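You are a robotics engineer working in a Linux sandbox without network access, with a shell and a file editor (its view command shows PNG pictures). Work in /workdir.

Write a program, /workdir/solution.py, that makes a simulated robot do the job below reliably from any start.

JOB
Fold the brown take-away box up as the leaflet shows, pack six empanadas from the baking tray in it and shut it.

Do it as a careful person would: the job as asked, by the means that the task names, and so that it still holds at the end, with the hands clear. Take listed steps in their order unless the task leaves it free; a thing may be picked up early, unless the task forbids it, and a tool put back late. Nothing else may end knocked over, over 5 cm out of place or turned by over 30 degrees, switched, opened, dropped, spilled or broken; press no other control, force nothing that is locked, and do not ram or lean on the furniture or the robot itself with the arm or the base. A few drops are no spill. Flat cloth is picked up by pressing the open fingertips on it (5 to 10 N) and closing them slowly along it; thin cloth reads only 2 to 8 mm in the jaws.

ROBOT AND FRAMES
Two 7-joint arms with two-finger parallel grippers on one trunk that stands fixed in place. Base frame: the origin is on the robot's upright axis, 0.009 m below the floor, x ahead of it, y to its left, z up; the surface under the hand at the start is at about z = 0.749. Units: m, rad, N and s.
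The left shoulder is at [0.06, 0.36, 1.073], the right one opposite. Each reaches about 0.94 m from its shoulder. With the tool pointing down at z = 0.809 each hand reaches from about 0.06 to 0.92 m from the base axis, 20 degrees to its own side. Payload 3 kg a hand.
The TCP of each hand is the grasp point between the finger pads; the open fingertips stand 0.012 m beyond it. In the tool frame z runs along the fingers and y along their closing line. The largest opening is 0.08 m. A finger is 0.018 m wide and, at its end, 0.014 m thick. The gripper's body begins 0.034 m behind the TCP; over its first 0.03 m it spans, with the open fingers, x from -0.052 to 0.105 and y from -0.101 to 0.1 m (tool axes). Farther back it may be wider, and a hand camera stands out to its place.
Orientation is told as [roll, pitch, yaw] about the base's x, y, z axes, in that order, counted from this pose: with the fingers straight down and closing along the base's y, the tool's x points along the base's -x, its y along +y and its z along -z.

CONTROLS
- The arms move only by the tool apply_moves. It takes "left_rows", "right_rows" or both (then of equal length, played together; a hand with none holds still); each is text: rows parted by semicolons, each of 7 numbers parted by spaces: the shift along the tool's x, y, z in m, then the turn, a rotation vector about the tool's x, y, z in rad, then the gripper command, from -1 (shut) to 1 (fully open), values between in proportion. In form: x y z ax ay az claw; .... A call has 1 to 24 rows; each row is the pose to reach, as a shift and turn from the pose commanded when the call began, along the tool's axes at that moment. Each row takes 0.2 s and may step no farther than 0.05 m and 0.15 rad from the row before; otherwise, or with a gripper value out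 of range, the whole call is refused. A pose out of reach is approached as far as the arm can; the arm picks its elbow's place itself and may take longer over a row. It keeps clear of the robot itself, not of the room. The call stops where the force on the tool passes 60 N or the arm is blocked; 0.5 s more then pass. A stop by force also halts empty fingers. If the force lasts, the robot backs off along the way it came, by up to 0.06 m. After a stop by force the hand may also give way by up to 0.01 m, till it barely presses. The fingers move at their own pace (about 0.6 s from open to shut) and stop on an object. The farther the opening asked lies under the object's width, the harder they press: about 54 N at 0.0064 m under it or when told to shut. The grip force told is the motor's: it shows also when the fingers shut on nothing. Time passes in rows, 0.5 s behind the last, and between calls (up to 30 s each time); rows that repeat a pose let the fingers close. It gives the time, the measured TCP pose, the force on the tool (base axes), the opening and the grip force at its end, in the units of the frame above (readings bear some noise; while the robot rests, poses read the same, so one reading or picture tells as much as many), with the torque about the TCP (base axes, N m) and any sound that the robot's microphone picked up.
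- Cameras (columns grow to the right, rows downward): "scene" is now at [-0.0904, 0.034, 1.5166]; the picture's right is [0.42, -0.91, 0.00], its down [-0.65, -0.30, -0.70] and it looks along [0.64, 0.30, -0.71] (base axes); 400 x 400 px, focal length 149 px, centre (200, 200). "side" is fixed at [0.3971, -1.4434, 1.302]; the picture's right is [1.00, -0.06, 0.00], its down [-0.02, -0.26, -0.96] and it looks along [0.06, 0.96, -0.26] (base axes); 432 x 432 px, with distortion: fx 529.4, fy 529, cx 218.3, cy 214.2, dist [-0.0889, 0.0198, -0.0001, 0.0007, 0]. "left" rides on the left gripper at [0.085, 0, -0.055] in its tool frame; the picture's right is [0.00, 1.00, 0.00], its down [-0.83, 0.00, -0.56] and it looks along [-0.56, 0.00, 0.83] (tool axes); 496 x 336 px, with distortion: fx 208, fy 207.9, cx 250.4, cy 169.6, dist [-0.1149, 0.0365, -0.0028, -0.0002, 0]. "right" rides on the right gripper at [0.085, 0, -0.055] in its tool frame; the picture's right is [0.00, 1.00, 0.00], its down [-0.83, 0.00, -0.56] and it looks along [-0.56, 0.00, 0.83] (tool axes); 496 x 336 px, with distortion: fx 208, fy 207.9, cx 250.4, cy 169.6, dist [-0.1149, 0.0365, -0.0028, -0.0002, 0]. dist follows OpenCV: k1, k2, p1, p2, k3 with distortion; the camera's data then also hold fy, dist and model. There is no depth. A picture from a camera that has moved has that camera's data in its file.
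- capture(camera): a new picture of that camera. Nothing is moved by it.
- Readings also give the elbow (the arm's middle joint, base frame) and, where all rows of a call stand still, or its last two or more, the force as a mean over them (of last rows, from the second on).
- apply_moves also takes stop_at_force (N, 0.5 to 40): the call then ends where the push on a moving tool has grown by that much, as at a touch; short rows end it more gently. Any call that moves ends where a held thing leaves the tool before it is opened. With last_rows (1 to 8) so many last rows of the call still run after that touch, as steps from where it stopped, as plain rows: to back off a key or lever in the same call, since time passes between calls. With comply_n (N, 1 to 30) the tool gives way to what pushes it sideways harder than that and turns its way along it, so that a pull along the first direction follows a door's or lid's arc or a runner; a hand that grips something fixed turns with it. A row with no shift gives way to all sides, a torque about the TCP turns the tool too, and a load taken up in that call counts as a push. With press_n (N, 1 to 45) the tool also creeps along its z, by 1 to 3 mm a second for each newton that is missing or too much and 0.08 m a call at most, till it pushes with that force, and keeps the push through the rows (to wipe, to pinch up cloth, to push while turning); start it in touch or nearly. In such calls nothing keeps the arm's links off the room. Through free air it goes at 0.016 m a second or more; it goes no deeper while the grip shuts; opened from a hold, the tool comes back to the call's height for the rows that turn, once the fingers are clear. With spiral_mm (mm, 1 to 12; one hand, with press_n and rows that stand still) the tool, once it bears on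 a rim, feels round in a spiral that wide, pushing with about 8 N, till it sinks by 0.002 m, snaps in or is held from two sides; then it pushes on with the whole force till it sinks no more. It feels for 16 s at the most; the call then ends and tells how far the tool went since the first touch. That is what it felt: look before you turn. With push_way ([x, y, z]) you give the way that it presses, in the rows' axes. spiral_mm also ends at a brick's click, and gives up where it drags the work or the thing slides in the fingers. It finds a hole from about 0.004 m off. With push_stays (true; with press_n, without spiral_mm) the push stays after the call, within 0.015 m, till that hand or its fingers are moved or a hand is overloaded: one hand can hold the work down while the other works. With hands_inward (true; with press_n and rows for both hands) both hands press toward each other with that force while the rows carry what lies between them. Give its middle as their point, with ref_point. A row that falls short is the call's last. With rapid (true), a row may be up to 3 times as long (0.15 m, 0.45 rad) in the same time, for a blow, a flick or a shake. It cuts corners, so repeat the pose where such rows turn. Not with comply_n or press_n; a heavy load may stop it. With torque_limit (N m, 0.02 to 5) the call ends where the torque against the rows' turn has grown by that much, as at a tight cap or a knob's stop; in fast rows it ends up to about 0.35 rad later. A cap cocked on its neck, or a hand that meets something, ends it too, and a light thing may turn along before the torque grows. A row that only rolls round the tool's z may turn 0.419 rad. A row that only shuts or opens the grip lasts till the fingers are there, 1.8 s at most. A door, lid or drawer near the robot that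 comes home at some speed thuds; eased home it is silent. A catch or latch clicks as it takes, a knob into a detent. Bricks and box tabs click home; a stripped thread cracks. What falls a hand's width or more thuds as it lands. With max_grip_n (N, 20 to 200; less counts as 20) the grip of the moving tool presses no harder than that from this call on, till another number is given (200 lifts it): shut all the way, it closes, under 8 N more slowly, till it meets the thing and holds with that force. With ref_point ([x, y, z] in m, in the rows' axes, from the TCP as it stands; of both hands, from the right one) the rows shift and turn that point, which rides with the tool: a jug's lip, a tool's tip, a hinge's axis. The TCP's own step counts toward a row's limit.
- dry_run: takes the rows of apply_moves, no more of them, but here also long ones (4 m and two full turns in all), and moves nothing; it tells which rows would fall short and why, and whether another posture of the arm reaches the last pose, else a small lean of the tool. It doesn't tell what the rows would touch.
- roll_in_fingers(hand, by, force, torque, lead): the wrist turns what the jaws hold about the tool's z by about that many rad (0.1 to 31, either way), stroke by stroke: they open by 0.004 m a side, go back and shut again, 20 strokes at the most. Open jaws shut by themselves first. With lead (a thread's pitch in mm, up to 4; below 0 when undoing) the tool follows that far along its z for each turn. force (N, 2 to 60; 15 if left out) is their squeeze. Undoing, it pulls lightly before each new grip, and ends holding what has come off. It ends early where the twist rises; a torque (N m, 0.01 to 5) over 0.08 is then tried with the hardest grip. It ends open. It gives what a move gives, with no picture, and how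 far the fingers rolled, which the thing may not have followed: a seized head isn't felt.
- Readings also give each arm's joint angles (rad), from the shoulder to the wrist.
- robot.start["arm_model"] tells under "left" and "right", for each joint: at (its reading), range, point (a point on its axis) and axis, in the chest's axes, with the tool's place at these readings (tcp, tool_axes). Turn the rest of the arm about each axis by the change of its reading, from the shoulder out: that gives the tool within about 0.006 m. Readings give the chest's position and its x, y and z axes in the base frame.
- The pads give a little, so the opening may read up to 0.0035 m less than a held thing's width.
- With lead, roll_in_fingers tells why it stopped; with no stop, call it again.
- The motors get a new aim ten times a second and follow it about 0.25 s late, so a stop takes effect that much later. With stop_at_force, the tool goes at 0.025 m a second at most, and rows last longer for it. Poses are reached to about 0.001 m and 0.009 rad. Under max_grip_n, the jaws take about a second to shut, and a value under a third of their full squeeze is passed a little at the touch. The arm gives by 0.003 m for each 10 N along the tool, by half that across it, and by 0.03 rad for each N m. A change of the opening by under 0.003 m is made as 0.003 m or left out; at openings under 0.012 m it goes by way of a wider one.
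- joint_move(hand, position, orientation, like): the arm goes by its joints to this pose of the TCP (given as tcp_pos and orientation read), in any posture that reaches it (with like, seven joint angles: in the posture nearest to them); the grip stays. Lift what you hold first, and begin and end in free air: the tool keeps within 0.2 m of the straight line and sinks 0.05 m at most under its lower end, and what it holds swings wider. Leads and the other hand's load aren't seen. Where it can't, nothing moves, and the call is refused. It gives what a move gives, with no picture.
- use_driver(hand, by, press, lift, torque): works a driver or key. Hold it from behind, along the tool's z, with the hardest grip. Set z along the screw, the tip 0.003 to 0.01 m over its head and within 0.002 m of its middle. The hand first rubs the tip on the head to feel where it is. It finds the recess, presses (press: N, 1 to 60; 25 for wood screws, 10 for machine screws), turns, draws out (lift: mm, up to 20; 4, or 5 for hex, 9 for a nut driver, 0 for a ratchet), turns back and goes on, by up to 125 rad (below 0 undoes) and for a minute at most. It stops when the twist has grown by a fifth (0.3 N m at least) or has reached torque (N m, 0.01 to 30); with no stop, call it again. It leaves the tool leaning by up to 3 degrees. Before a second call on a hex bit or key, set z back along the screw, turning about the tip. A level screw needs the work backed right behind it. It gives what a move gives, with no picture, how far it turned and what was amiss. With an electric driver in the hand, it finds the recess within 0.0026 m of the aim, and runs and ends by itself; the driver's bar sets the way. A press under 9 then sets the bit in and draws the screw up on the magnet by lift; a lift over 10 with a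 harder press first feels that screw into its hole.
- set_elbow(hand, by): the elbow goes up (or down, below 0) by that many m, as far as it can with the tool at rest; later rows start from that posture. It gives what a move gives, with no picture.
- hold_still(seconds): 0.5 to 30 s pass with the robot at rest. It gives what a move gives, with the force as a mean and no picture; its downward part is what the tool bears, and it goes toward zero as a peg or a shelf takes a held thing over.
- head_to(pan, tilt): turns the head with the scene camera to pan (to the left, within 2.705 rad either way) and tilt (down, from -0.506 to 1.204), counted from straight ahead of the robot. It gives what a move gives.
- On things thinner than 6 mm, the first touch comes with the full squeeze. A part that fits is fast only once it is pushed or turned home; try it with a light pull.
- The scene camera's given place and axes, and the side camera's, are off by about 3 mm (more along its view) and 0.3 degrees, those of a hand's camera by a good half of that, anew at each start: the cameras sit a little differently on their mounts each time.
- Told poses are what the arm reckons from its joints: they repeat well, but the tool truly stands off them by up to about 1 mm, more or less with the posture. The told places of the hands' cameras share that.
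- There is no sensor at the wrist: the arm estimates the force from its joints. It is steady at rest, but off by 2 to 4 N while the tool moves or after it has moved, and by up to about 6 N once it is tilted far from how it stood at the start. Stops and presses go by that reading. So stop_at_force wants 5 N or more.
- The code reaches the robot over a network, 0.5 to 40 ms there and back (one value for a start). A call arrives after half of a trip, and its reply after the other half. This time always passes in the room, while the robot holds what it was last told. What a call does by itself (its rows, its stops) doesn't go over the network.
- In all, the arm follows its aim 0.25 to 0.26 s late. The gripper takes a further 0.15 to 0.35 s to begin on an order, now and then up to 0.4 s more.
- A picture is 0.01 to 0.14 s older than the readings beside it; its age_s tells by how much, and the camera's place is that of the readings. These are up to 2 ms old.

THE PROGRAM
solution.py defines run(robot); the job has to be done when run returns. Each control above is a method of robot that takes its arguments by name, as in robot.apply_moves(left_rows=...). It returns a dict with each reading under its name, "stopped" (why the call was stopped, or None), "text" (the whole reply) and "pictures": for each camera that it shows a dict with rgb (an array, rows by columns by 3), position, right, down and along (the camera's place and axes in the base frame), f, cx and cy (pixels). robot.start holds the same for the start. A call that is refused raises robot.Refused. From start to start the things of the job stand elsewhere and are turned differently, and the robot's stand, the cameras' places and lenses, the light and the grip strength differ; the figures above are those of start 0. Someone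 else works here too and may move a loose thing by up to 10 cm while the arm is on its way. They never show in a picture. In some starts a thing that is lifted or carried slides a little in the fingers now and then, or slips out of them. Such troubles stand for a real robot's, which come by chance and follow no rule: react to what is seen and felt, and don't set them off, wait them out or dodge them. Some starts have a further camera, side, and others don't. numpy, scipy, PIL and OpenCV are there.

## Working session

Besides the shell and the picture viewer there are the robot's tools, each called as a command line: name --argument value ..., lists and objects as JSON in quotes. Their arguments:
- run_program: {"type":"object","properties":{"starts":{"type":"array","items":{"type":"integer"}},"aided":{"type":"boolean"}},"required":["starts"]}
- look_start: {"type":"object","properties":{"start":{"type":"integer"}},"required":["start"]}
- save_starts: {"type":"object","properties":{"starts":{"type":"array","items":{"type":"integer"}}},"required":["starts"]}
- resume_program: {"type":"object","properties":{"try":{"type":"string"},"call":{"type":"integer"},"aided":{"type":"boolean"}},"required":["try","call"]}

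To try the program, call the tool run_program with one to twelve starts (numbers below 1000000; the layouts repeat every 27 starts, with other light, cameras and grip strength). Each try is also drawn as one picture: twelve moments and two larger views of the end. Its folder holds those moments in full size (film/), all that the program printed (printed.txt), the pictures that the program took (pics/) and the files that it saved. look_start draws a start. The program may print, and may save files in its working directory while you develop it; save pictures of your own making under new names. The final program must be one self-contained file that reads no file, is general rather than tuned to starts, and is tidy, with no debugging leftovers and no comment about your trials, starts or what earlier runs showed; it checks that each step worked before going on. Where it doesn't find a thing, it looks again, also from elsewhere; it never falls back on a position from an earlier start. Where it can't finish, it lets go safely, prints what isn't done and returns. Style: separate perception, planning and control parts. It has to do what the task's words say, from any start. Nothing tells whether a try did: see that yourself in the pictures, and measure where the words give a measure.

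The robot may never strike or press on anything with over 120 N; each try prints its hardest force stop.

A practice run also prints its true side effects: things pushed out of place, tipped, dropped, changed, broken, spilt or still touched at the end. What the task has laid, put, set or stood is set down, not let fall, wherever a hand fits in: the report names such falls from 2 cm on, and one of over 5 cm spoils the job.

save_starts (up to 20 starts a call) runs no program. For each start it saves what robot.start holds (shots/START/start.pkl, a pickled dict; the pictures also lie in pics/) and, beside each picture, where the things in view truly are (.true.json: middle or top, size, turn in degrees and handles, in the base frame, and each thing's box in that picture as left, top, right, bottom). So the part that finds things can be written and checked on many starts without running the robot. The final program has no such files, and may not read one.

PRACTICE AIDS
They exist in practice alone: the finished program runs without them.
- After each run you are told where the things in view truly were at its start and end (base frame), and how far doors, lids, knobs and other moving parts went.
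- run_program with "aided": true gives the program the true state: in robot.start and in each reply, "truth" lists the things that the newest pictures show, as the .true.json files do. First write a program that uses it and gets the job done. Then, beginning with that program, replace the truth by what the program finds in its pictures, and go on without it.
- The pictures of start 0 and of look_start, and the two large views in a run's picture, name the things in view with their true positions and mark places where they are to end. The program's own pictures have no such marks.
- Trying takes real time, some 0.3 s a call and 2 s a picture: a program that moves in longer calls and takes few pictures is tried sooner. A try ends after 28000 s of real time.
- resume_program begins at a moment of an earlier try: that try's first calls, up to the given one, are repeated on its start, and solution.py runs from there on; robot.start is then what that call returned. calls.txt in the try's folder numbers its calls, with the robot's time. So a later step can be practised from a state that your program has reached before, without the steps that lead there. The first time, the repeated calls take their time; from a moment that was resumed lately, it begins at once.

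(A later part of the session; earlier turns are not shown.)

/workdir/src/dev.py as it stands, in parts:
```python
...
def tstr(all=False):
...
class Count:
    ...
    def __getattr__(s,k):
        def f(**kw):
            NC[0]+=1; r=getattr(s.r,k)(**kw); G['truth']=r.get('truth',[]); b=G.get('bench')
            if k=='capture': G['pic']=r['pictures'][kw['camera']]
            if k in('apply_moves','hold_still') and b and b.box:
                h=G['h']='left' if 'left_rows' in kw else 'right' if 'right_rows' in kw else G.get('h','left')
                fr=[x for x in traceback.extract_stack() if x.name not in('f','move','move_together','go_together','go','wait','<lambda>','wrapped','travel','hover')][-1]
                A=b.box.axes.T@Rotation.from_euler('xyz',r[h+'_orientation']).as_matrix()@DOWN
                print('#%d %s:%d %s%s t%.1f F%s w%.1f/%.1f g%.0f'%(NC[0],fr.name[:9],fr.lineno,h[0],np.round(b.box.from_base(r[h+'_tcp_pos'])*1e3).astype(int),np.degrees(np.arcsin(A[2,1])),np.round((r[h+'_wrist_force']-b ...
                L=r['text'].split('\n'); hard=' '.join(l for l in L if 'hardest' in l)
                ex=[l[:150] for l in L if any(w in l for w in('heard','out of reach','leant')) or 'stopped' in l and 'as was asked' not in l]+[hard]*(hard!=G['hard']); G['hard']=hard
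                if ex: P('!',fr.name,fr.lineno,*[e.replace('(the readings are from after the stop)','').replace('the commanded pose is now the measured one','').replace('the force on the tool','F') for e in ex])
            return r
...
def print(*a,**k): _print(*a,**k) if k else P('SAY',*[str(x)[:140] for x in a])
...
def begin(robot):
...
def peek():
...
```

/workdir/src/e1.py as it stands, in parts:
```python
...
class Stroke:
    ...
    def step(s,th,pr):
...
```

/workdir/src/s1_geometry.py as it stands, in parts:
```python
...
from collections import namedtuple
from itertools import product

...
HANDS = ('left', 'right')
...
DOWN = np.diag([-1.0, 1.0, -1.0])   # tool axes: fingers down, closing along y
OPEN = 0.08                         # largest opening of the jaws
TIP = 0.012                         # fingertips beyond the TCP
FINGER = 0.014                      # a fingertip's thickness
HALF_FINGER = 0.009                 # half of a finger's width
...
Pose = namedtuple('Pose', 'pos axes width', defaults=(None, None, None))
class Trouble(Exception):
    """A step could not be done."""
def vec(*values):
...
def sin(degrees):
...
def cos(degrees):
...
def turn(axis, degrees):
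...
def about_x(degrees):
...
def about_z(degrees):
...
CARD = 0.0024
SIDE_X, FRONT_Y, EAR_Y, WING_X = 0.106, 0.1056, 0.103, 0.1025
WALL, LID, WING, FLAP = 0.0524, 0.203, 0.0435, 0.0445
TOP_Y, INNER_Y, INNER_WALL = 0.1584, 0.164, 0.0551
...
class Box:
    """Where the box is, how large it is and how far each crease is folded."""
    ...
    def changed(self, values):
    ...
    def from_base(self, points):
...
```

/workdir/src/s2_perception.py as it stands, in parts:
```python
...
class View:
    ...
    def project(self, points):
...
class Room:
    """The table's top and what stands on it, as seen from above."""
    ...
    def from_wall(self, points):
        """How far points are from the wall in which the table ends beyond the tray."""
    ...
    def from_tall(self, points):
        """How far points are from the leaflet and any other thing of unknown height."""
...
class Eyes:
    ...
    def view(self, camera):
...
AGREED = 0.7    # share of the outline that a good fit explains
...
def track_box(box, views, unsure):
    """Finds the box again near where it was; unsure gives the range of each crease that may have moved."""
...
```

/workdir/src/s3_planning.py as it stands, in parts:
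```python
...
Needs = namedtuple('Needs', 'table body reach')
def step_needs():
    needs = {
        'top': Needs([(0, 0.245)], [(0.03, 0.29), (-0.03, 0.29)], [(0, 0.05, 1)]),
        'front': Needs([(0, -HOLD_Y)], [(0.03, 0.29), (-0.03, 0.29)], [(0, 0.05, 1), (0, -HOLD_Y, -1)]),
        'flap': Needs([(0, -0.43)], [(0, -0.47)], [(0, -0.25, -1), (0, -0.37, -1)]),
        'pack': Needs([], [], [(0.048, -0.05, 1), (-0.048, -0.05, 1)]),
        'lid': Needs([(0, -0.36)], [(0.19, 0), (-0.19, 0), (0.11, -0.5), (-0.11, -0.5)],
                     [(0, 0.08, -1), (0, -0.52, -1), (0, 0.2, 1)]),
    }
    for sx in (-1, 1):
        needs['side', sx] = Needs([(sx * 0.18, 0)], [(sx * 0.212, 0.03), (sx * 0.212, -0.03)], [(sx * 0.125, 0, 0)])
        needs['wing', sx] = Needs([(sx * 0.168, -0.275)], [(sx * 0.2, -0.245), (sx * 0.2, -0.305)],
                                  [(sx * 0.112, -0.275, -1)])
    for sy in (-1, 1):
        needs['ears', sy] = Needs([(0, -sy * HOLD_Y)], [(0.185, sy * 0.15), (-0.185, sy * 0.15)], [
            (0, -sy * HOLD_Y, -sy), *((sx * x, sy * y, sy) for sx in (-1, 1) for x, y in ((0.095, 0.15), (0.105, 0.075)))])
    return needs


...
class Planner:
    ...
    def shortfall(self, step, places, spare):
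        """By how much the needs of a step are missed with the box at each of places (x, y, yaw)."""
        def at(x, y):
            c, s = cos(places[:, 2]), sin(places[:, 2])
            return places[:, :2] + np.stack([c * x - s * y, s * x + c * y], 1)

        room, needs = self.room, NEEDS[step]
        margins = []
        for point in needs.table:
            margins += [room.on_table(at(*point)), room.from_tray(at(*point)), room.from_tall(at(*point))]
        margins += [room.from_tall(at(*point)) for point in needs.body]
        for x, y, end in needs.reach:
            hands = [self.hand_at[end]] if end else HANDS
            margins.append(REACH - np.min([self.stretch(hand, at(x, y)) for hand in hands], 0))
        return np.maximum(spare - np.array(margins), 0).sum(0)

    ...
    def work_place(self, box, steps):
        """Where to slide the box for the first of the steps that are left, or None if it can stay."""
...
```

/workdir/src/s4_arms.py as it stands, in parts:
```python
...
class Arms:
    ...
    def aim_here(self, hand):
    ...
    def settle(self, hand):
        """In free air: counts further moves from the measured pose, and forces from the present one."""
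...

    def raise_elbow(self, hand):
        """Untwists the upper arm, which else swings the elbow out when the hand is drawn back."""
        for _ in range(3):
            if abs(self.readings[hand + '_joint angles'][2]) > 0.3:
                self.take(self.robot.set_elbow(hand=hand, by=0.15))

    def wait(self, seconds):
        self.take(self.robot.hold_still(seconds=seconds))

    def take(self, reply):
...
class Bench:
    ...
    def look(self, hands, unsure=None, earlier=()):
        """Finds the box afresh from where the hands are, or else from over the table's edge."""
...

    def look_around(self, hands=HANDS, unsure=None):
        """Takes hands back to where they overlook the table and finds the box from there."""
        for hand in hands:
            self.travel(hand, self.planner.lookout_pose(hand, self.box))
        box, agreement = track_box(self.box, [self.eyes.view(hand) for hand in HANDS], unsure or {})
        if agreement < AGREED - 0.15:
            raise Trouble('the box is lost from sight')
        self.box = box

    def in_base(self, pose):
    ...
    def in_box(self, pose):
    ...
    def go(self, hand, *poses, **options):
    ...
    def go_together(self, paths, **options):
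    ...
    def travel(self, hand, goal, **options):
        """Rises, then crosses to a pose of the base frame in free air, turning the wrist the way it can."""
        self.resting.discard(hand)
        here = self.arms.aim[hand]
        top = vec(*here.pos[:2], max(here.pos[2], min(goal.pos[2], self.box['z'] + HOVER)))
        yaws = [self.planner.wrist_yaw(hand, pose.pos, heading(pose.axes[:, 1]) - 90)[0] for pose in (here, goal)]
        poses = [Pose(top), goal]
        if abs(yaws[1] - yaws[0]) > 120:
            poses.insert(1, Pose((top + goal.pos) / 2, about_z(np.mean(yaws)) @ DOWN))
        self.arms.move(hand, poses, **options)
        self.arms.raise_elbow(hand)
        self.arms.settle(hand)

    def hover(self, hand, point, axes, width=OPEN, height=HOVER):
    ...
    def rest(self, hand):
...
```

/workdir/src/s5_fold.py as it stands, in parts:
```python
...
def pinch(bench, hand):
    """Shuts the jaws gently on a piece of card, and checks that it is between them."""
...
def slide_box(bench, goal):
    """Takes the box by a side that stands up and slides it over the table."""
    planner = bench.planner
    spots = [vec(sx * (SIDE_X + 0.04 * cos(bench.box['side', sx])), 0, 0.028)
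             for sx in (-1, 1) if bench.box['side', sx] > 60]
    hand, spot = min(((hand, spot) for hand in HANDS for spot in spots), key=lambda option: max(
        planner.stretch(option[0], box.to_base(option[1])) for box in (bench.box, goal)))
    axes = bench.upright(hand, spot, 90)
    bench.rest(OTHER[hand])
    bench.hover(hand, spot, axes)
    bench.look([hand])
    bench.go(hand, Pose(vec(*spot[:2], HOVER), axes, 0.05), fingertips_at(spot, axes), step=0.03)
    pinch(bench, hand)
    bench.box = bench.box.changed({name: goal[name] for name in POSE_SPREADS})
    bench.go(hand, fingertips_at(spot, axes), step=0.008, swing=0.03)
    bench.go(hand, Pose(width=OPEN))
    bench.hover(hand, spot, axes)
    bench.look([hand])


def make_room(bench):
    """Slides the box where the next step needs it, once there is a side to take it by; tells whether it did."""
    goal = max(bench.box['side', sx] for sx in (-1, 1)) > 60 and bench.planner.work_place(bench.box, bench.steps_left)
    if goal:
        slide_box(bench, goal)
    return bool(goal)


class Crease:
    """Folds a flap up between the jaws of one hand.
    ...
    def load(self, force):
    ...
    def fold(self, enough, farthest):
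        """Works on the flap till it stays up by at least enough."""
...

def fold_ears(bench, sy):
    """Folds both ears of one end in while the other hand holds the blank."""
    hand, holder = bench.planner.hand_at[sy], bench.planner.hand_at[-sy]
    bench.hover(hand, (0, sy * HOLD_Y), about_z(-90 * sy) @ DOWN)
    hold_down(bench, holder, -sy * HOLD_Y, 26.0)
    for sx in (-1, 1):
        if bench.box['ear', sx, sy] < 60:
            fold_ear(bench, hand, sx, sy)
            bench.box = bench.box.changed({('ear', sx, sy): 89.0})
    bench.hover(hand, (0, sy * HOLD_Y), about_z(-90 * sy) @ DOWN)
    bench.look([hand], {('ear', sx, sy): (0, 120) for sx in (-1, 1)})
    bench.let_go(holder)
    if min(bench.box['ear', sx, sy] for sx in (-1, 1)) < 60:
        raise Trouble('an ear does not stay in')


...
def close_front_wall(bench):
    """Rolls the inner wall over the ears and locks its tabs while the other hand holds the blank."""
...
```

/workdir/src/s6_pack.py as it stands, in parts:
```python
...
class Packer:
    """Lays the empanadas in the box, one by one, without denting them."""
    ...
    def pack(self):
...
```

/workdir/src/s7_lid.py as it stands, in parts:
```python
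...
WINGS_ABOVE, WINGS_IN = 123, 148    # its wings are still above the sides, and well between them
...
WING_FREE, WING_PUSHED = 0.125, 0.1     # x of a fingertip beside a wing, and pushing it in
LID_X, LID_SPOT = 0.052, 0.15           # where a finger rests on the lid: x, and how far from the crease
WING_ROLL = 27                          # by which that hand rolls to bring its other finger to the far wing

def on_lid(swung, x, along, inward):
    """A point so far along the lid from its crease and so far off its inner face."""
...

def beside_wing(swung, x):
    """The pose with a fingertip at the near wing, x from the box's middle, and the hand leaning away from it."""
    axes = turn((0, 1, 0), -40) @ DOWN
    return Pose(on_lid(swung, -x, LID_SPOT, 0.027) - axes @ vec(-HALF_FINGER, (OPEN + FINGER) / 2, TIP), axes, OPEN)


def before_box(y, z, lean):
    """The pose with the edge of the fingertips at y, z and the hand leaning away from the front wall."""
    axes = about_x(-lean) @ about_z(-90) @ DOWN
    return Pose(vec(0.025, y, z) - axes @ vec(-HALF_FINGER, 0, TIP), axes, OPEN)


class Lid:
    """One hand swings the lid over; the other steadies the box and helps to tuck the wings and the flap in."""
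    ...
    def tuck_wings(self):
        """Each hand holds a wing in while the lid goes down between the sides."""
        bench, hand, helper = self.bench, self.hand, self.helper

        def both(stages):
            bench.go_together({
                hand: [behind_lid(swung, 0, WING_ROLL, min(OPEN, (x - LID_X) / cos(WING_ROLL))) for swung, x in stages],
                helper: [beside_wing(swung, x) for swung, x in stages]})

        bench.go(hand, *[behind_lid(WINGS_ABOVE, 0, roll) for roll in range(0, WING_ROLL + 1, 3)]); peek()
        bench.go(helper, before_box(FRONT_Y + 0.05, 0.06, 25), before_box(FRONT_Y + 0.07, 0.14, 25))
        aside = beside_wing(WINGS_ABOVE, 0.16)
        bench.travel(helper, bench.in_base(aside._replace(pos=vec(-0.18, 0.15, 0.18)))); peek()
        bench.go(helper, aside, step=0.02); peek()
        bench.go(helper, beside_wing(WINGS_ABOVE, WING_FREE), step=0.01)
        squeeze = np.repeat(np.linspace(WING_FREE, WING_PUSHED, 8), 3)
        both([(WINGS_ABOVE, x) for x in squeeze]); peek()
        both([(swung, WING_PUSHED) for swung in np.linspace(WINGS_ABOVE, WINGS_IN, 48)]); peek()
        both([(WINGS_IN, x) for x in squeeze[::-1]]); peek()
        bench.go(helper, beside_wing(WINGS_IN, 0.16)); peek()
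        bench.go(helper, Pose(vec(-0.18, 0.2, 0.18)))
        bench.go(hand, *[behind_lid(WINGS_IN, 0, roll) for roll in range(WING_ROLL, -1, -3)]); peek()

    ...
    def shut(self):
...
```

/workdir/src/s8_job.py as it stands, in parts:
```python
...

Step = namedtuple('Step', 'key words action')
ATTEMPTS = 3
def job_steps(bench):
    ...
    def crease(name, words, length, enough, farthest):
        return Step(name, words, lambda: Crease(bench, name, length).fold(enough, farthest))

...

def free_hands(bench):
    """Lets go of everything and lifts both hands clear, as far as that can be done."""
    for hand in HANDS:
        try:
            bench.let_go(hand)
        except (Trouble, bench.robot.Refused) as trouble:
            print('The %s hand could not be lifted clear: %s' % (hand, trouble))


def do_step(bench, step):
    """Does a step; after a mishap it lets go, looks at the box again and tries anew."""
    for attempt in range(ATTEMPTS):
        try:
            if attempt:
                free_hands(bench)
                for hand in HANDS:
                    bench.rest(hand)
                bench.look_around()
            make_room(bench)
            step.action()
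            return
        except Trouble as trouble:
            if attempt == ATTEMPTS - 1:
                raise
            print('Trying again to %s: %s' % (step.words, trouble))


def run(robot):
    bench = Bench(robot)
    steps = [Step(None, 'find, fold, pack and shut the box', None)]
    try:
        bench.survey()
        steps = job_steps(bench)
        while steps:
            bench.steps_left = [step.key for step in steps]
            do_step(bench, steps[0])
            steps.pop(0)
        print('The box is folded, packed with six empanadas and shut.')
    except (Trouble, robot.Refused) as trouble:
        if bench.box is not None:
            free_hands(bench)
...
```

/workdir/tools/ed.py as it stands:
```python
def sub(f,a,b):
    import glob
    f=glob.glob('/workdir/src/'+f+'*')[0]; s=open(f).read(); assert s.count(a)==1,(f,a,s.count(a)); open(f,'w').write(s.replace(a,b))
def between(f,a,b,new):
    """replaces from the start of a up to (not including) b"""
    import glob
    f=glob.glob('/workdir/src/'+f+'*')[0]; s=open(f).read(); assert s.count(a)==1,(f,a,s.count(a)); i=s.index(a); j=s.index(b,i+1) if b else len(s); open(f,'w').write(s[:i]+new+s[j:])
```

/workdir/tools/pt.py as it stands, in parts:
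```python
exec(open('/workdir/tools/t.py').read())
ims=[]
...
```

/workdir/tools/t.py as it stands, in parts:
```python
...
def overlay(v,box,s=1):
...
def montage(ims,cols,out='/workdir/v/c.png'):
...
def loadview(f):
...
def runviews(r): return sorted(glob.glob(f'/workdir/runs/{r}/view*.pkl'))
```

View /workdir/v/c.png

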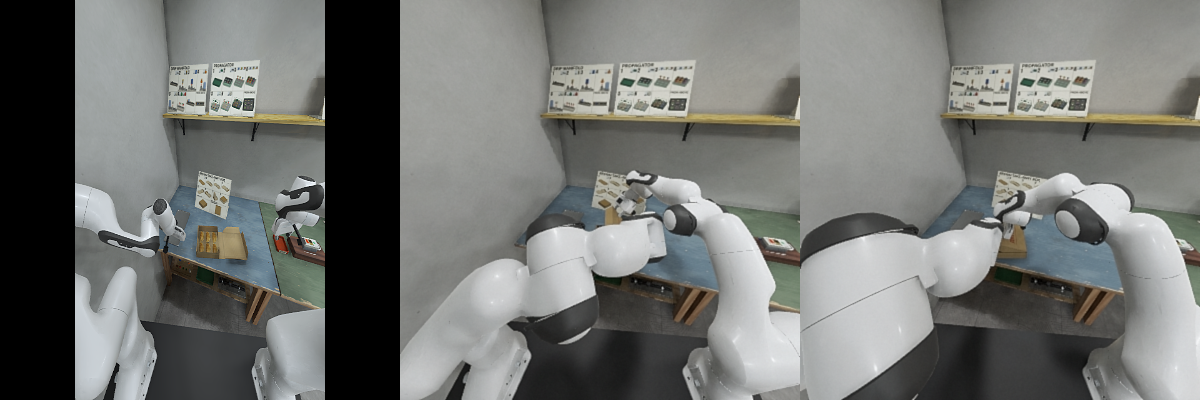

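```bash
cd /workdir
python - <<'E'
exec(open('tools/ed.py').read())
between('s7','def beside_wing','def before_box','''def beside_wing(swung, x):
    """The pose with a fingertip at the near wing's end, x from the box's middle, and the hand's body over the lid."""
    axes = turn((0, 1, 0), -18) @ DOWN
    return Pose(on_lid(swung, -x, 0.171, 0.021) - axes @ vec(-HALF_FINGER, (OPEN + FINGER) / 2, TIP), axes, OPEN)


''')
between('s7',"        bench.go(helper, before_box(FRONT_Y + 0.05","        bench.go(helper, beside_wing(WINGS_ABOVE, WING_FREE)",'''        bench.go(helper, before_box(FRONT_Y + 0.05, 0.06, 25))
        bench.hover(helper, (0, 0.21), about_z(-90) @ DOWN, height=0.2)
        bench.hover(helper, ROUND_CORNER, about_z(-45) @ DOWN, height=0.22); peek()
        bench.go(helper, beside_wing(WINGS_ABOVE, 0.15), step=0.02); peek()
''')
sub('s7',"beside_wing(WINGS_IN, 0.16)); peek()\n        bench.go(helper, Pose(vec(-0.18, 0.2, 0.18)))\n","""beside_wing(WINGS_IN, 0.15)); peek()
        bench.hover(helper, ROUND_CORNER, about_z(-45) @ DOWN, height=0.22)
        bench.hover(helper, (0, 0.23), about_z(-90) @ DOWN, height=0.2)
""")
sub('s7',"WING_ROLL = 27 ","ROUND_CORNER = (-0.14, 0.12)            # the helper's way between the front wall and the near wing\nWING_ROLL = 27 ")
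between('s4','    def raise_elbow','    def wait','''    def untwist(self, hand):
        """In free air: untwists the upper arm, which else swings the elbow out when the hand is drawn back."""
        pan, lift, twist, *others = self.readings[hand + '_joint angles']
        if abs(twist) > 0.3:
            with suppress(self.robot.Refused):
                self.take(self.robot.joint_move(
                    hand=hand, position=list(self.readings[hand + '_tcp_pos']),
                    orientation=list(self.readings[hand + '_orientation']),
                    like=[pan + twist * np.cos(lift), lift * np.cos(twist), 0.0, *others]))

''')
sub('s4','self.arms.raise_elbow(hand)','self.arms.untwist(hand)')
sub('s1','from itertools','from contextlib import suppress\nfrom itertools')
sub('dev.py',"if k in('apply_moves','hold_still') and b and b.box:\n                h=G['h']='left' if","if k in('apply_moves','hold_still','joint_move') and b and b.box:\n                h=G['h']=kw['hand'] if 'hand' in kw else 'left' if")
sub('dev.py',"r[h+'_grip_force']),tstr(),file","r[h+'_grip_force']),tstr(),'J',' '.join('%.1f'%q for q in r[h+'_joint angles']),'e%.2f'%(b.planner.room.from_wall(np.array(r[h+'_elbow'])) if b.planner and b.planner.room else 9),file")
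E
cat > src/x3.py <<'E'
def run(robot):
    b=begin(robot)
    Lid(b).shut()
E
cat tools/f.sh; python tools/build.py src/x3.py 068_start6 657
```

```text
#!/bin/bash
# f.sh run_start from to
awk -F'[# ]' -v a=$2 -v b=$3 '$2>=a&&$2<=b' /workdir/runs/$1/full.txt | grep -v ' ! ' | sed -E 's/ +/ /g; s/\[ /[/g' | cut -c1-${4:-130}
```

resume_program --try "068_start6" --call 657 --aided true

```text
start 6: the program ran to its end; ended at 1139 s after 84 calls; force stops 0; side effects: none; picture: runs/074_start6/film.png
truly, at the start (base frame, m): brown take-away box middle [0.631, -0.024, 0.733], turned -178.0 degrees; empanada middle [0.632, 0.304, 0.747], turned 165.0 degrees; brown take-away box inside top [0.631, -0.026, 0.734], turned -178.0 degrees; empanada middle [0.649, 0.382, 0.747], turned 172.0 degrees; empanada middle [0.866, 0.335, 0.747], turned 171.0 degrees; empanada middle [0.758, 0.358, 0.747], turned 163.0 degrees; empanada middle [0.741, 0.281, 0.747], turned 170.0 degrees; empanada middle [0.85, 0.258, 0.747], turned 166.0 degrees; brown take-away box right side middle [0.498, -0.03, 0.733], turned to 0.0 degrees (shut 90.0, open 0.0); brown take-away box front wall middle [0.625, 0.108, 0.733], turned to -0.0 degrees (shut 90.0, open 0.0); brown take-away box right front ear middle [0.493, 0.102, 0.733], turned to -0.0 degrees (shut 90.0, open 0.0); brown take-away box wall top middle [0.624, 0.137, 0.733], turned to -0.0 degrees (shut 90.0, open 0.0); brown take-away box inner wall middle [0.623, 0.165, 0.733], turned to -0.0 degrees (shut 90.0, open 0.0); brown take-away box back wall middle [0.636, -0.156, 0.733], turned to -0.0 degrees (shut 90.0, open 0.0); brown take-away box right back ear middle [0.504, -0.161, 0.733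], turned to 0.0 degrees (shut 90.0, open 0.0); brown take-away box left side middle [0.763, -0.019, 0.733], turned to 0.0 degrees (shut 90.0, open 0.0)
truly, at the end (base frame, m): brown take-away box middle [0.613, -0.007, 0.733], turned -179.0 degrees; empanada middle [0.665, -0.082, 0.746], turned -176.0 degrees; brown take-away box inside top [0.613, -0.009, 0.734], turned -179.0 degrees; empanada middle [0.661, 0.05, 0.746], turned 179.0 degrees; empanada middle [0.662, -0.016, 0.746], turned -179.0 degrees; empanada middle [0.565, -0.083, 0.746], turned -179.0 degrees; empanada middle [0.566, 0.047, 0.746], turned -176.0 degrees; empanada middle [0.565, -0.019, 0.746], turned -178.0 degrees; brown take-away box right back ear middle [0.536, -0.111, 0.759], turned to 90.0 degrees (shut 90.0, open 0.0); brown take-away box wall top middle [0.611, 0.096, 0.786], turned to 81.6 degrees (shut 90.0, open 0.0); brown take-away box right lid wing middle [0.51, -0.01, 0.761], turned to 88.0 degrees (shut 90.0, open 0.0); brown take-away box right side middle [0.506, -0.009, 0.759], turned to 89.4 degrees (shut 90.0, open 0.0); brown take-away box front wall middle [0.611, 0.098, 0.759], turned to 89.5 degrees (shut 90.0, open 0.0); brown take-away box inner wall middle [0.611, 0.092, 0.76], turned to 97.6 degrees (shut 90.0, open 0.0); brown take-away box back wall middle [0.614, -0.113, 0.759], turned to 90.5 degrees (shut 90.0, open 0.0); brown take-away box lid flap middle [0.611, 0.09, 0.757], turned to 89.1 degrees (shut 90.0, open 0.0)
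truly, parts that move: brown take-away box right side turns from 90 (shut) to 0 (open) degrees: 0 at the start, 0 to 89.4 on the way, 89.4 at the end; brown take-away box front wall turns from 90 (shut) to 0 (open) degrees: -0 at the start, -0 to 89.5 on the way, 89.5 at the end; brown take-away box right front ear turns from 90 (shut) to 0 (open) degrees: -0 at the start, -0 to 89.6 on the way, 89.6 at the end; brown take-away box wall top turns from 90 (shut) to 0 (open) degrees: -0 at the start, -0 to 81.6 on the way, 81.6 at the end; brown take-away box inner wall turns from 90 (shut) to 0 (open) degrees: -0 at the start, -0 to 97.6 on the way, 97.6 at the end; brown take-away box back wall turns from 90 (shut) to 0 (open) degrees: -0 at the start, -0 to 90.5 on the way, 90.5 at the end; brown take-away box right back ear turns from 90 (shut) to 0 (open) degrees: 0 at the start, 0 to 90 on the way, 90 at the end; brown take-away box left side turns from 90 (shut) to 0 (open) degrees: 0 at the start, 0 to 89.3 on the way, 89.3 at the end
```

```bash
cd /workdir && tools/f.sh 074_start6 657 760 170 | grep -v 'lift_by\|peek [a-z_]* FR' | sed -E 's/:[0-9]+//; s/ t-?[0-9.]+ / /; s/ g0//; s/\/[0-9.]+//'
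```

```text
#658 rest l[-107 421 271] F[0 -1 1] w80.0 d[1 -1 0] y0 fla=84 W-=57 top=82 E-+=90 fro=90 J 0.6 -0.3 -0.7 2.5 -0.2 0.9 -0.5 e0.28
#659 untwist l[-107 421 271] F[0 1 1] w80.0 J 0.1 -0.2 -0.2 2.5 -0.1 0.9 -0.6 e0.32
#660 look r[-31 -271 271] F[-1 0 -1] w80.0 W+=59 E--=88 E+-=88 S-=89 J 0.3 0.0 -0.2 2.2 0.0 0.9 0.1 e1.02
#661 look 0.99 d[1 -1 0] y-0 inn 92(0) bac 1(0) lid -1(0) S+ 90(0) E++ 84(0)
#664 pinch r[0 -364 32] F[1 0 -1] w2.4 g20 d[1 0 0] y-0 J 0.1 0.6 -0.1 2.1 0.4 0.5 -0.4 e0.99
#671 look r[-30 -269 269] F[1 -1 0] w80.0 J 0.5 0.0 -0.4 2.2 0.0 0.9 0.1 e1.01
#672 untwist r[-30 -268 268] F[1 -1 -2] w80.0 J 0.5 0.0 -0.4 2.2 0.0 0.9 0.1 e1.01
#673 look 0.99 d[1 -2 0] y0 bac 17(16) lid -3(-2)
#674 swing_up l[24 148 127] F[0 -2 -2] w80.0 inn=98 S+=89 J 0.2 0.5 0.1 2.0 0.7 0.6 -1.8 e0.36
#675 swing_up l[25 122 47] F[0 0 2] w80.0 J 0.2 0.7 0.2 1.9 0.7 0.5 -1.9 e0.36
#676 swing_up r[92 -420 201] F[0 1 2] w80.0 J 0.1 0.5 -0.3 1.8 0.2 0.9 -1.8 e1.00
#677 swing_up r[93 -382 31] F[0 0 0] w80.0 J -0.2 0.8 0.0 1.6 0.7 0.9 -2.3 e1.05
#678 swing_up r[93 -281 169] F[1 -1 -1] w80.0 d[0 1 0] y0 lid=5 J -0.2 0.6 0.2 1.7 0.9 1.1 -2.2 e1.04
#679 swing_up r[94 -100 220] F[-1 -2 -1] w80.0 lid=9 J -0.0 0.5 0.3 1.7 0.8 0.9 -1.9 e0.98
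#680 swing_up r[95 -26 181] F[0 -1 0] w80.0 lid=36 J 0.1 0.7 0.3 1.7 0.9 0.8 -1.9 e0.95
#681 swing_up r[95 -27 181] F[0 -1 -1] w80.0 J 0.1 0.7 0.3 1.7 0.9 0.8 -1.9 e0.95
#682 tuck_wing r[96 -22 174] F[0 -1 0] w80.0 d[1 1 0] y0 lid=32 J 0.1 1.0 0.2 1.1 0.6 1.5 -1.7 e0.93
#685 tuck_wing l[25 169 67] F[2 -1 2] w80.0 J 0.2 0.6 0.1 2.0 0.8 0.5 -1.9 e0.35
#686 tuck_wing l[0 210 200] F[-2 1 2] w80.0 bac=90 J 0.4 0.3 -0.1 2.1 0.0 0.8 -1.3 e0.36
#687 tuck_wing l[-140 121 221] F[3 0 1] w80.0 J 0.6 -0.0 -0.1 2.4 -0.0 0.7 -0.2 e0.37
#690 tuck_wing l[-163 -42 194] F[-1 1 -1] w80.0 J 0.9 0.2 -0.0 2.2 -0.5 0.5 1.3 e0.43
#693 tuck_wing l[-137 -43 193] F[-3 -1 -2] w80.0 E--=90 J 0.9 0.3 -0.1 2.2 -0.4 0.5 1.2 e0.44
#694 both l[-113 -43 193] F[-7 -1 1] w80.0 d[3 5 0] y-1 W+=92 W-=89 lid=32 J 0.9 0.3 -0.1 2.1 -0.4 0.5 1.1 e0.44
#697 both l[-113 -17 168] F[-4 0 -1] w80.0 d[4 9 0] y-1 W+=94 W-=85 lid=43 J 0.9 0.3 -0.1 2.2 -0.4 0.4 1.2 e0.44
#698 both l[-113 3 135] F[-5 0 -2] w80.0 d[2 9 0] y-2 W-=87 W+=94 lid=57 J 0.9 0.4 -0.1 2.3 -0.5 0.3 1.2 e0.44
#701 both l[-137 3 134] F[1 -2 0] w80.0 d[1 9 0] y-1 W+=87 J 0.9 0.3 -0.2 2.3 -0.5 0.3 1.2 e0.44
#704 tuck_wing l[-163 3 134] F[-1 -1 -1] w80.0 J 0.9 0.3 -0.2 2.4 -0.6 0.3 1.3 e0.44
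#707 tuck_wing l[-141 120 220] F[-1 -1 1] w80.0 J 0.6 -0.0 -0.0 2.4 0.0 0.7 -0.2 e0.37
#708 tuck_wing l[1 230 201] F[1 -1 -1] w80.0 J 0.4 0.2 -0.1 2.1 0.0 0.8 -1.3 e0.36
#709 tuck_wing r[95 14 143] F[0 -1 -2] w77.9 J 0.3 0.7 0.1 1.6 0.6 0.7 -1.6 e0.90
#712 tuck_flap r[95 33 108] F[1 1 1] w77.9 d[1 11 0] y-1 lid=72 J 0.5 0.8 -0.0 1.4 0.4 0.8 -1.3 e0.86
#715 tuck_flap l[24 205 123] F[-1 0 0] w80.0 J -0.0 0.5 0.2 2.0 1.1 0.8 -2.3 e0.30
#718 tuck_flap l[25 141 84] F[1 -1 -1] w80.0 J 0.0 0.6 0.2 2.0 1.1 0.7 -2.3 e0.32
#719 tuck_flap l[26 107 85] F[1 1 -1] w80.0 fla=121 J 0.1 0.6 0.3 1.9 1.1 0.7 -2.2 e0.33
#722 tuck_flap l[25 109 76] F[1 0 -2] w80.0 d[2 10 0] y0 fla=136 W+=88 lid=79 J 0.1 0.7 0.3 1.9 1.1 0.7 -2.3 e0.33
#725 tuck_flap l[25 205 121] F[0 0 -2] w80.0 fla=96 J -0.0 0.5 0.2 2.0 1.1 0.8 -2.3 e0.30
#726 tuck_flap r[96 44 63] F[0 -2 3] w78.0 d[2 11 0] y0 lid=91 fla=89 J 0.7 1.0 -0.2 1.2 0.1 1.0 -1.1 e0.82
#729 tuck_flap r[96 44 62] F[1 -1 2] w77.9 J 0.7 1.0 -0.2 1.2 0.1 1.0 -1.1 e0.82
#730 tuck_flap r[96 45 112] F[0 -1 -1] w77.9 J 0.7 1.0 -0.2 1.2 0.1 1.0 -1.1 e0.82
#733 rest l[-106 419 268] F[1 2 -1] w80.0 J -0.1 -0.2 0.0 2.5 0.0 0.9 -0.7 e0.34
#734 shut r[-27 -49 268] F[0 -1 -1] w77.9 W-=88 J 1.1 0.3 -0.6 2.0 0.2 1.0 0.4 e0.92
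#735 untwist r[-27 -49 268] F[0 0 0] w77.9 J 0.6 0.2 -0.1 2.0 0.0 1.0 0.5 e0.94
#737 shut l[-202 180 310] F[-4 -2 0] w80.0 J 0.1 -0.5 0.4 2.6 0.2 1.0 0.3 e0.38
#738 untwist l[-202 180 310] F[-3 -1 0] w80.0 J 0.4 -0.4 0.1 2.6 0.1 1.0 0.5 e0.34
#739 shut r[-172 -222 309] F[1 0 -1] w77.9 J 0.5 -0.4 -0.2 2.6 -0.1 1.0 0.4 e1.09
```

```bash
cd /workdir && python - <<'E'
exec(open('tools/t.py').read())
ims=[]
for n,lid,w in ((689,33,58),(692,33,58),(706,58,88),(711,58,88),(714,73,88),(717,73,88),(736,90,88),(740,90,88),(741,90,88)):
    v=loadview(f'runs/074_start6/view{n:04d}.pkl'); b0=Box(v.d['box']); b=b0.changed({'back':90.,'lid':lid,('wing',1):w,('wing',-1):w})
    t=time.time(); r,a=track_box(b,[v],{})
    T=[t['centre'] for t in v.d['truth'] if t['name']=='brown take-away box']
    print(n,'%.2f'%a,np.round(b0.from_base(r.origin)*1e3,1),'%.1f'%(r['yaw']-b0['yaw']),[round(r[k]) for k in ('back','lid',('wing',-1),('wing',1),'flap')],T and np.round(b0.from_base(T[0])*1e3))
    ims.append(overlay(v,r,.66))
montage(ims,3)
E
```

```text
689 0.96 [-1.3  0.2  0. ] -0.3 [91, 33, 58, 58, 84] [1. 1. 1.]
692 0.97 [0.4 0.2 0. ] -0.2 [91, 33, 58, 58, 84] [1. 1. 1.]
706 0.93 [1.1 9.1 0. ] -1.8 [91, 57, 88, 88, 84] [1. 9. 1.]
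711 0.99 [-0.6  9.8  0. ] -1.6 [90, 58, 88, 88, 84] [1. 9. 1.]
714 1.00 [-0.9 11.9  0. ] -1.1 [93, 70, 88, 88, 84] [ 1. 11.  1.]
717 0.96 [-0.4  9.8  0. ] -1.7 [89, 73, 88, 90, 84] [ 1. 11.  1.]
736 0.99 [ 1.1 11.7  0. ] -0.1 [90, 89, 85, 88, 84] [ 2. 11.  1.]
740 1.00 [0.6 7.9 0. ] -0.4 [93, 88, 88, 88, 82] [ 2. 11.  1.]
741 1.00 [ 1.6 12.3  0. ] -0.1 [93, 87, 88, 88, 84] [ 2. 11.  1.]
```

View /workdir/v/c.png

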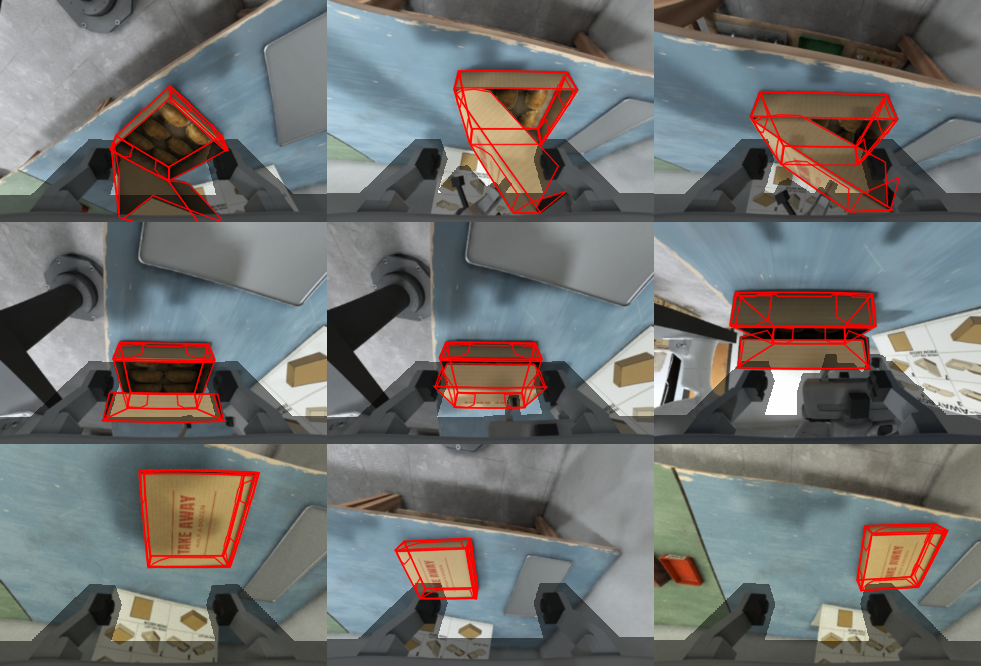

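```bash
cd /workdir && cat > src/s7_lid.py <<'E'


# ======================================================================
# Control: the lid
# ======================================================================

LOOSE_LID = {'back': (0, 92), 'lid': (0, 96)}
# How far the lid has swung from lying open (0) to shut (180) when ...
LIFTED = 8                          # a finger gets under its end
WINGS_ABOVE, WINGS_IN = 123, 148    # its wings are still above the sides, and well between them
FLAP_ABOVE, FLAP_IN = 163, 170      # its flap is still above the front wall, and well behind it
LID_X = 0.052                       # where a finger pushes the lid, with the other one beside it
WING_FREE, WING_PUSHED = 0.125, 0.099   # x of a fingertip beside a wing, and pushing it in
WING_ROLL = 27                      # by which the hand on the lid rolls to reach the far wing
ROUND_CORNER = (-0.14, 0.12)        # the helper's way between the front wall and the near wing


def on_lid(swung, x, along, inward):
    """A point so far along the lid from its crease and so far off its inner face."""
    back = min(swung, 90)
    crease = vec(x, -FRONT_Y - WALL * cos(back), CARD / 2 + WALL * sin(back))
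    return crease + about_x(-swung) @ vec(0, -along, inward)


def behind_lid(swung, spot, roll=0.0, width=OPEN, gap=0.0):
    """The pose with a fingertip on the lid's outside, at a spot (x, along)."""
    pitch = np.interp(swung, (22, 70, 133, 183), (50, 45, 45, -5))
    axes = about_x(pitch) @ turn((0, 1, 0), roll) @ about_z(90) @ DOWN
    return Pose(on_lid(swung, *spot, -CARD / 2 - gap) - axes @ vec(-HALF_FINGER, width / 2, TIP), axes, width)


def under_lid(swung, gap=0.0):
    """The pose with the lid's end riding on a finger, which gets behind the lid as that rises."""
    depth = np.interp(swung, (10, 40, 90, 110), (0.014, 0.022, 0.03, 0.044))
    if swung > 42:
        return behind_lid(swung, (LID_X, LID - depth))
    axes = about_x(np.interp(swung, (8, 22, 40), (33, 50, 48))) @ about_z(90) @ DOWN
    end = on_lid(swung, LID_X, LID + CARD / 2 + gap, -CARD / 2)
    return Pose(end - axes @ vec(-HALF_FINGER, OPEN / 2, TIP - depth), axes, OPEN)


def beside_wing(swung, x):
    """The pose with a fingertip at the near wing's end, x from the box's middle, and the hand's body over the lid."""
    axes = turn((0, 1, 0), -18) @ DOWN
    return Pose(on_lid(swung, -x, 0.171, 0.021) - axes @ vec(-HALF_FINGER, (OPEN + FINGER) / 2, TIP), axes, OPEN)


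def before_box(y, z, lean):
    """The pose with the edge of the fingertips at y, z and the hand leaning away from the front wall."""
    axes = about_x(-lean) @ about_z(-90) @ DOWN
    return Pose(vec(0.025, y, z) - axes @ vec(-HALF_FINGER, 0, TIP), axes, OPEN)


class Lid:
    """One hand swings the lid over; the other steadies the box and helps to tuck the wings and the flap in."""

    def __init__(self, bench):
        self.bench, self.arms = bench, bench.arms
        self.hand, self.helper = bench.planner.hand_at[-1], bench.planner.hand_at[1]
        self.spot = (LID_X, 0.155)

    def swung(self):
        """Looks at how far the lid has swung."""
        self.bench.hover(self.hand, (-0.03, -0.27), DOWN, height=0.28)
        self.bench.look([self.hand], LOOSE_LID)
        return self.bench.box['back'] + self.bench.box['lid']

    def follow(self, swung):
        """Lets the helper look where the box has slid, and notes where on the lid the finger then is."""
        bench = self.bench
        bench.box = bench.box.changed({'back': 90.0, 'lid': swung - 90.0})
        bench.glance(self.helper)
        self.arms.aim_here(self.hand)
        pos, axes, width = bench.in_box(self.arms.aim[self.hand])
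        tip = pos + axes @ vec(-HALF_FINGER, width / 2, TIP)
        self.spot = (tip[0], np.linalg.norm(tip - on_lid(swung, tip[0], 0, 0)))
        if abs(tip[0] - LID_X) > 0.03 or not 0.1 < self.spot[1] < LID:
            raise Trouble('the box has slid away under the hand')

    def lift_by_flap(self, start):
        """Creases the back wall by swinging the lid up, so that its end stays off the table."""
        bench, hand = self.bench, self.hand

        def at(swung, width, inward=0.032):
            return Pose(on_lid(swung, 0, LID + 0.003, inward), about_x(6 - 0.9 * swung) @ DOWN, width)

        bench.travel(hand, bench.in_base(at(start, 0.05, 0.13)))
        bench.go(hand, at(start, 0.05), step=0.02)
        pinch(bench, hand)
        bench.go(hand, *[at(swung, 0) for swung in np.linspace(start, 65 + 2 * start, 14)], step=0.01)
        self.arms.wait(6)
        bench.go(hand, *[at(swung, 0) for swung in range(55, 14, -10)], step=0.015)
        bench.go(hand, at(15, 0.05))
        bench.go(hand, at(15, 0.05, 0.1), step=0.02)

    def swing_up(self):
        """Swings the lid past upright while the helper keeps the box from sliding away."""
        bench, hand, helper = self.bench, self.hand, self.helper
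        under = under_lid(LIFTED, 0.015)
        bench.hover(hand, (under.pos[0], -0.42), about_z(90) @ DOWN, height=0.2)
        bench.hover(helper, (0, 0.21), about_z(-90) @ DOWN, height=0.2)
        bench.glance(helper)
        bench.go(helper, before_box(FRONT_Y + 0.03, 0.12, 25), before_box(FRONT_Y + 0.02, 0.04, 25),
                 before_box(FRONT_Y + 0.002, 0.04, 25), step=0.015)
        bench.go(hand, under._replace(pos=under.pos + (0, -0.02, 0.06)), under, step=0.02, max_grip_n=200)
        bench.go(hand, *[under_lid(swung) for swung in (*range(10, WINGS_ABOVE, 5), WINGS_ABOVE + 4)], step=0.01)
        self.arms.wait(6)
        bench.go(hand, under_lid(WINGS_ABOVE), step=0.004)
        bench.go(helper, before_box(FRONT_Y + 0.05, 0.06, 25))
        bench.hover(helper, (0, 0.21), about_z(-90) @ DOWN, height=0.2)

    def tuck_wings(self):
        """Each hand holds a wing in while the lid goes down between the sides."""
        bench, hand, helper = self.bench, self.hand, self.helper

        def both(stages):
            widths = [min(OPEN, (x - self.spot[0]) / cos(WING_ROLL)) for _, x in stages]
            bench.go_together({
                hand: [behind_lid(swung, self.spot, WING_ROLL, width) for (swung, _), width in zip(stages, widths)],
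                helper: [beside_wing(swung, x) for swung, x in stages]})

        rolls, squeeze = np.linspace(0, WING_ROLL, 10), np.repeat(np.linspace(WING_FREE, WING_PUSHED, 8), 3)
        bench.hover(helper, ROUND_CORNER, about_z(-45) @ DOWN, height=0.22)
        bench.travel(helper, bench.in_base(beside_wing(WINGS_ABOVE, 0.15)))
        self.follow(WINGS_ABOVE)
        bench.go(hand, *[behind_lid(WINGS_ABOVE, self.spot, roll) for roll in rolls])
        self.follow(WINGS_ABOVE)
        both([(WINGS_ABOVE, x) for x in squeeze])
        both([(swung, WING_PUSHED) for swung in np.linspace(WINGS_ABOVE, WINGS_IN, 48)])
        both([(WINGS_IN, x) for x in squeeze[::-1]])
        bench.go(helper, beside_wing(WINGS_IN, 0.15))
        bench.hover(helper, ROUND_CORNER, about_z(-45) @ DOWN, height=0.22)
        bench.go(hand, *[behind_lid(WINGS_IN, self.spot, roll) for roll in rolls[::-1]])
        bench.box = bench.box.changed({('wing', sx): 88.0 for sx in (-1, 1)})

    def tuck_flap(self, start):
        """The helper holds the flap in while the lid goes down behind the front wall."""
        bench, hand, helper = self.bench, self.hand, self.helper
        bench.hover(helper, (0, 0.23), about_z(-90) @ DOWN, height=0.2)
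        self.follow(start)
        bench.go(hand, *[behind_lid(swung, self.spot) for swung in np.linspace(start, FLAP_ABOVE, 16)])
        self.follow(FLAP_ABOVE)
        bench.go(helper, before_box(0.16, 0.11, 45), before_box(0.125, 0.083, 45), step=0.02)
        self.arms.settle(helper)
        bench.go(helper, before_box(0.091, 0.083, 45), step=0.003)
        bench.go_together({hand: [behind_lid(FLAP_IN, self.spot)], helper: [before_box(0.092, 0.075, 45)]}, step=0.002)
        bench.go(helper, before_box(0.12, 0.085, 45), before_box(0.16, 0.12, 45), step=0.02)
        bench.hover(helper, (0, 0.25), about_z(-90) @ DOWN, height=0.2)
        bench.rest(helper)

    def press_home(self):
        """Holds the lid down till its creases have set; the wings then keep it shut."""
        bench, hand = self.bench, self.hand
        bench.go(hand, behind_lid(175, self.spot), behind_lid(181.5, self.spot), step=0.002, stop_at_force=15)
        self.arms.wait(8)
        bench.go(hand, behind_lid(180, self.spot, gap=0.03), step=0.005)
        bench.go(hand, behind_lid(180, self.spot, gap=0.21))
        bench.box = bench.box.changed({'back': 90.0, 'lid': 90.0})

    def check(self):
        bench = self.bench
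        bench.look_around((self.hand, self.helper), LOOSE_LID)
        if bench.box['back'] < 82 or bench.box['back'] + bench.box['lid'] < 176.5:
            raise Trouble('the lid does not stay down')
        bench.look(HANDS, {('wing', sx): (0, 90) for sx in (-1, 1)})
        if min(bench.box['wing', sx] for sx in (-1, 1)) < 60:
            raise Trouble('a wing of the lid sticks out')

    def shut(self):
        bench = self.bench
        bench.rest(self.helper)
        swung = self.swung()
        if swung < LIFTED:
            self.lift_by_flap(max(swung, 0.0))
            bench.box = bench.box.changed({'back': 12.0})
            swung = self.swung()
        if swung < LIFTED:
            raise Trouble('the lid does not stay off the table')
        if swung < WINGS_IN - 8:
            self.swing_up()
            self.tuck_wings()
            swung = WINGS_IN
        else:
            bench.hover(self.hand, (0.09, -0.1), about_z(90) @ DOWN, height=0.27)
            bench.go(self.hand, behind_lid(swung, self.spot, gap=0.04), behind_lid(swung, self.spot), step=0.01)
        if swung < FLAP_IN:
            self.tuck_flap(swung)
        self.press_home()
        self.check()
E
python - <<'E'
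exec(open('tools/ed.py').read())
sub('s4','''    def look_around(self''','''    def glance(self, hand):
        """Finds the box afresh if the hand sees it well from where it is."""
        box, agreement = track_box(self.box, [self.eyes.view(hand)], {})
        if agreement >= AGREED:
            self.box = box

    def look_around(self''')
sub('s3',"""        'lid': Needs([(0, -0.36)], [(0.19, 0), (-0.19, 0), (0.11, -0.5), (-0.11, -0.5)],
                     [(0, 0.08, -1), (0, -0.52, -1), (0, 0.2, 1)]),""","""        'lid': Needs([(0, -0.36)], [(0.21, 0.05), (0.21, -0.07), (0.19, -0.42), (0.09, -0.53), (0.025, 0.42)],
                     [(0.096, 0.06, -1), (0.165, -0.075, -1), (0.09, -0.52, -1), (0.025, 0.2, 1), (-0.12, -0.04, 1)]),""")
sub('s3',"        margins += [room.from_tall(at(*point)) for point in needs.body]\n","""        for point in needs.body:
            margins += [room.from_tall(at(*point)), room.from_wall(at(*point))]
""")
sub('s8',"'key words action')","'key words action loose')     # loose: the creases that it moves, with their ranges")
between('s8',"        return Step(name, words,","def free_hands",'''        return Step(name, words, lambda: Crease(bench, name, length).fold(enough, farthest), {name: (0, 110)})

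    def ears(sy, words):
        return Step(('ears', sy), words, lambda: fold_ears(bench, sy), loose_ears(sy))

    place = vec(bench.box['x'], bench.box['y'], bench.box['yaw'])[None]
    sides = sorted((-1, 1), key=lambda sx: bench.planner.shortfall(('side', sx), place, 0.004)[0])
    return [
        *(crease(('side', sx), 'fold a side up', WALL, 72, 138) for sx in sides),
        ears(1, 'fold the front ears in'),
        ears(-1, 'fold the back ears in'),
        crease('top', 'crease the inner wall', INNER_WALL, 55, 120),
        Step('front', 'lock the front wall', lambda: close_front_wall(bench), {'front': (0, 92), 'inner': (0, 96)}),
        *(crease(('wing', sx), 'fold a wing of the lid up', WING, 48, 102) for sx in sides),
        crease('flap', 'fold the flap of the lid up', FLAP, 74, 140),
        Step('pack', 'pack the empanadas', lambda: Packer(bench).pack(), {}),
        Step('lid', 'shut the lid', lambda: Lid(bench).shut(), LOOSE_LID),
    ]


''')
sub('s8',"bench.look_around()","bench.look_around(HANDS, step.loose)")
sub('s8',"shut the box', None)]","shut the box', None, {})]")
sub('s5',"def fold_ears(bench, sy):",'''def loose_ears(sy):
    return {('ear', sx, sy): (0, 120) for sx in (-1, 1)}


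def fold_ears(bench, sy):''')
sub('s5',"bench.look([hand], {('ear', sx, sy): (0, 120) for sx in (-1, 1)})","bench.look([hand], loose_ears(sy))")
sub('s5',"""    goal = max(bench.box['side', sx] for sx in (-1, 1)) > 60 and bench.planner.work_place(bench.box, bench.steps_left)
""","""    box = bench.box
    side_is_free = max(box['side', sx] for sx in (-1, 1)) > 60 and box['back'] < 30
    goal = side_is_free and bench.planner.work_place(box, bench.steps_left)
""")
sub('s5',"Slides the box where the next step needs it, once there is a side","Slides the box where the next step needs it, if there is a side")
sub('s5',"0, 0.028)\n","0, 0.036)\n")
E
python - <<'E'
exec(open('tools/t.py').read())
ims=[]
for r in ('068_start13','068_start10','068_start6','062_start21','062_start7','062_start1'):
    fs=sorted(glob.glob(f'runs/{r}/state*.pkl'))
    if not fs: print(r,'none'); continue
    s=pickle.load(open(fs[0],'rb')); R=Room.__new__(Room); R.__dict__.update(s['room']); z=s['box']['z']
    best=None
    for f in runviews(r):
        d=pickle.load(open(f,'rb'))
        if d['cam']=='left':
            k=R.from_wall(d['position'])+abs(d['position'][2]-z-.25)
            if best is None or k<best[0]: best=(k,f)
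    v=loadview(best[1]); w=R.to_wall; al=np.cross(w,(0,0,1)); p0=R.tray+w*R.from_wall(R.tray); p0[2]=z
    a,b=np.meshgrid(np.arange(-.25,.25,.001),np.arange(0.03,-.12,-.001))
    px=v.project(p0+a[...,None]*al+b[...,None]*w).astype(np.float32)-.5
    im=cv2.remap(v.raw,px[...,0],px[...,1],cv2.INTER_LINEAR); im[30,::4]=(0,0,255); ims.append(im)
montage(ims,2)
E
```

```text
062_start21 none
062_start7 none
062_start1 none
```

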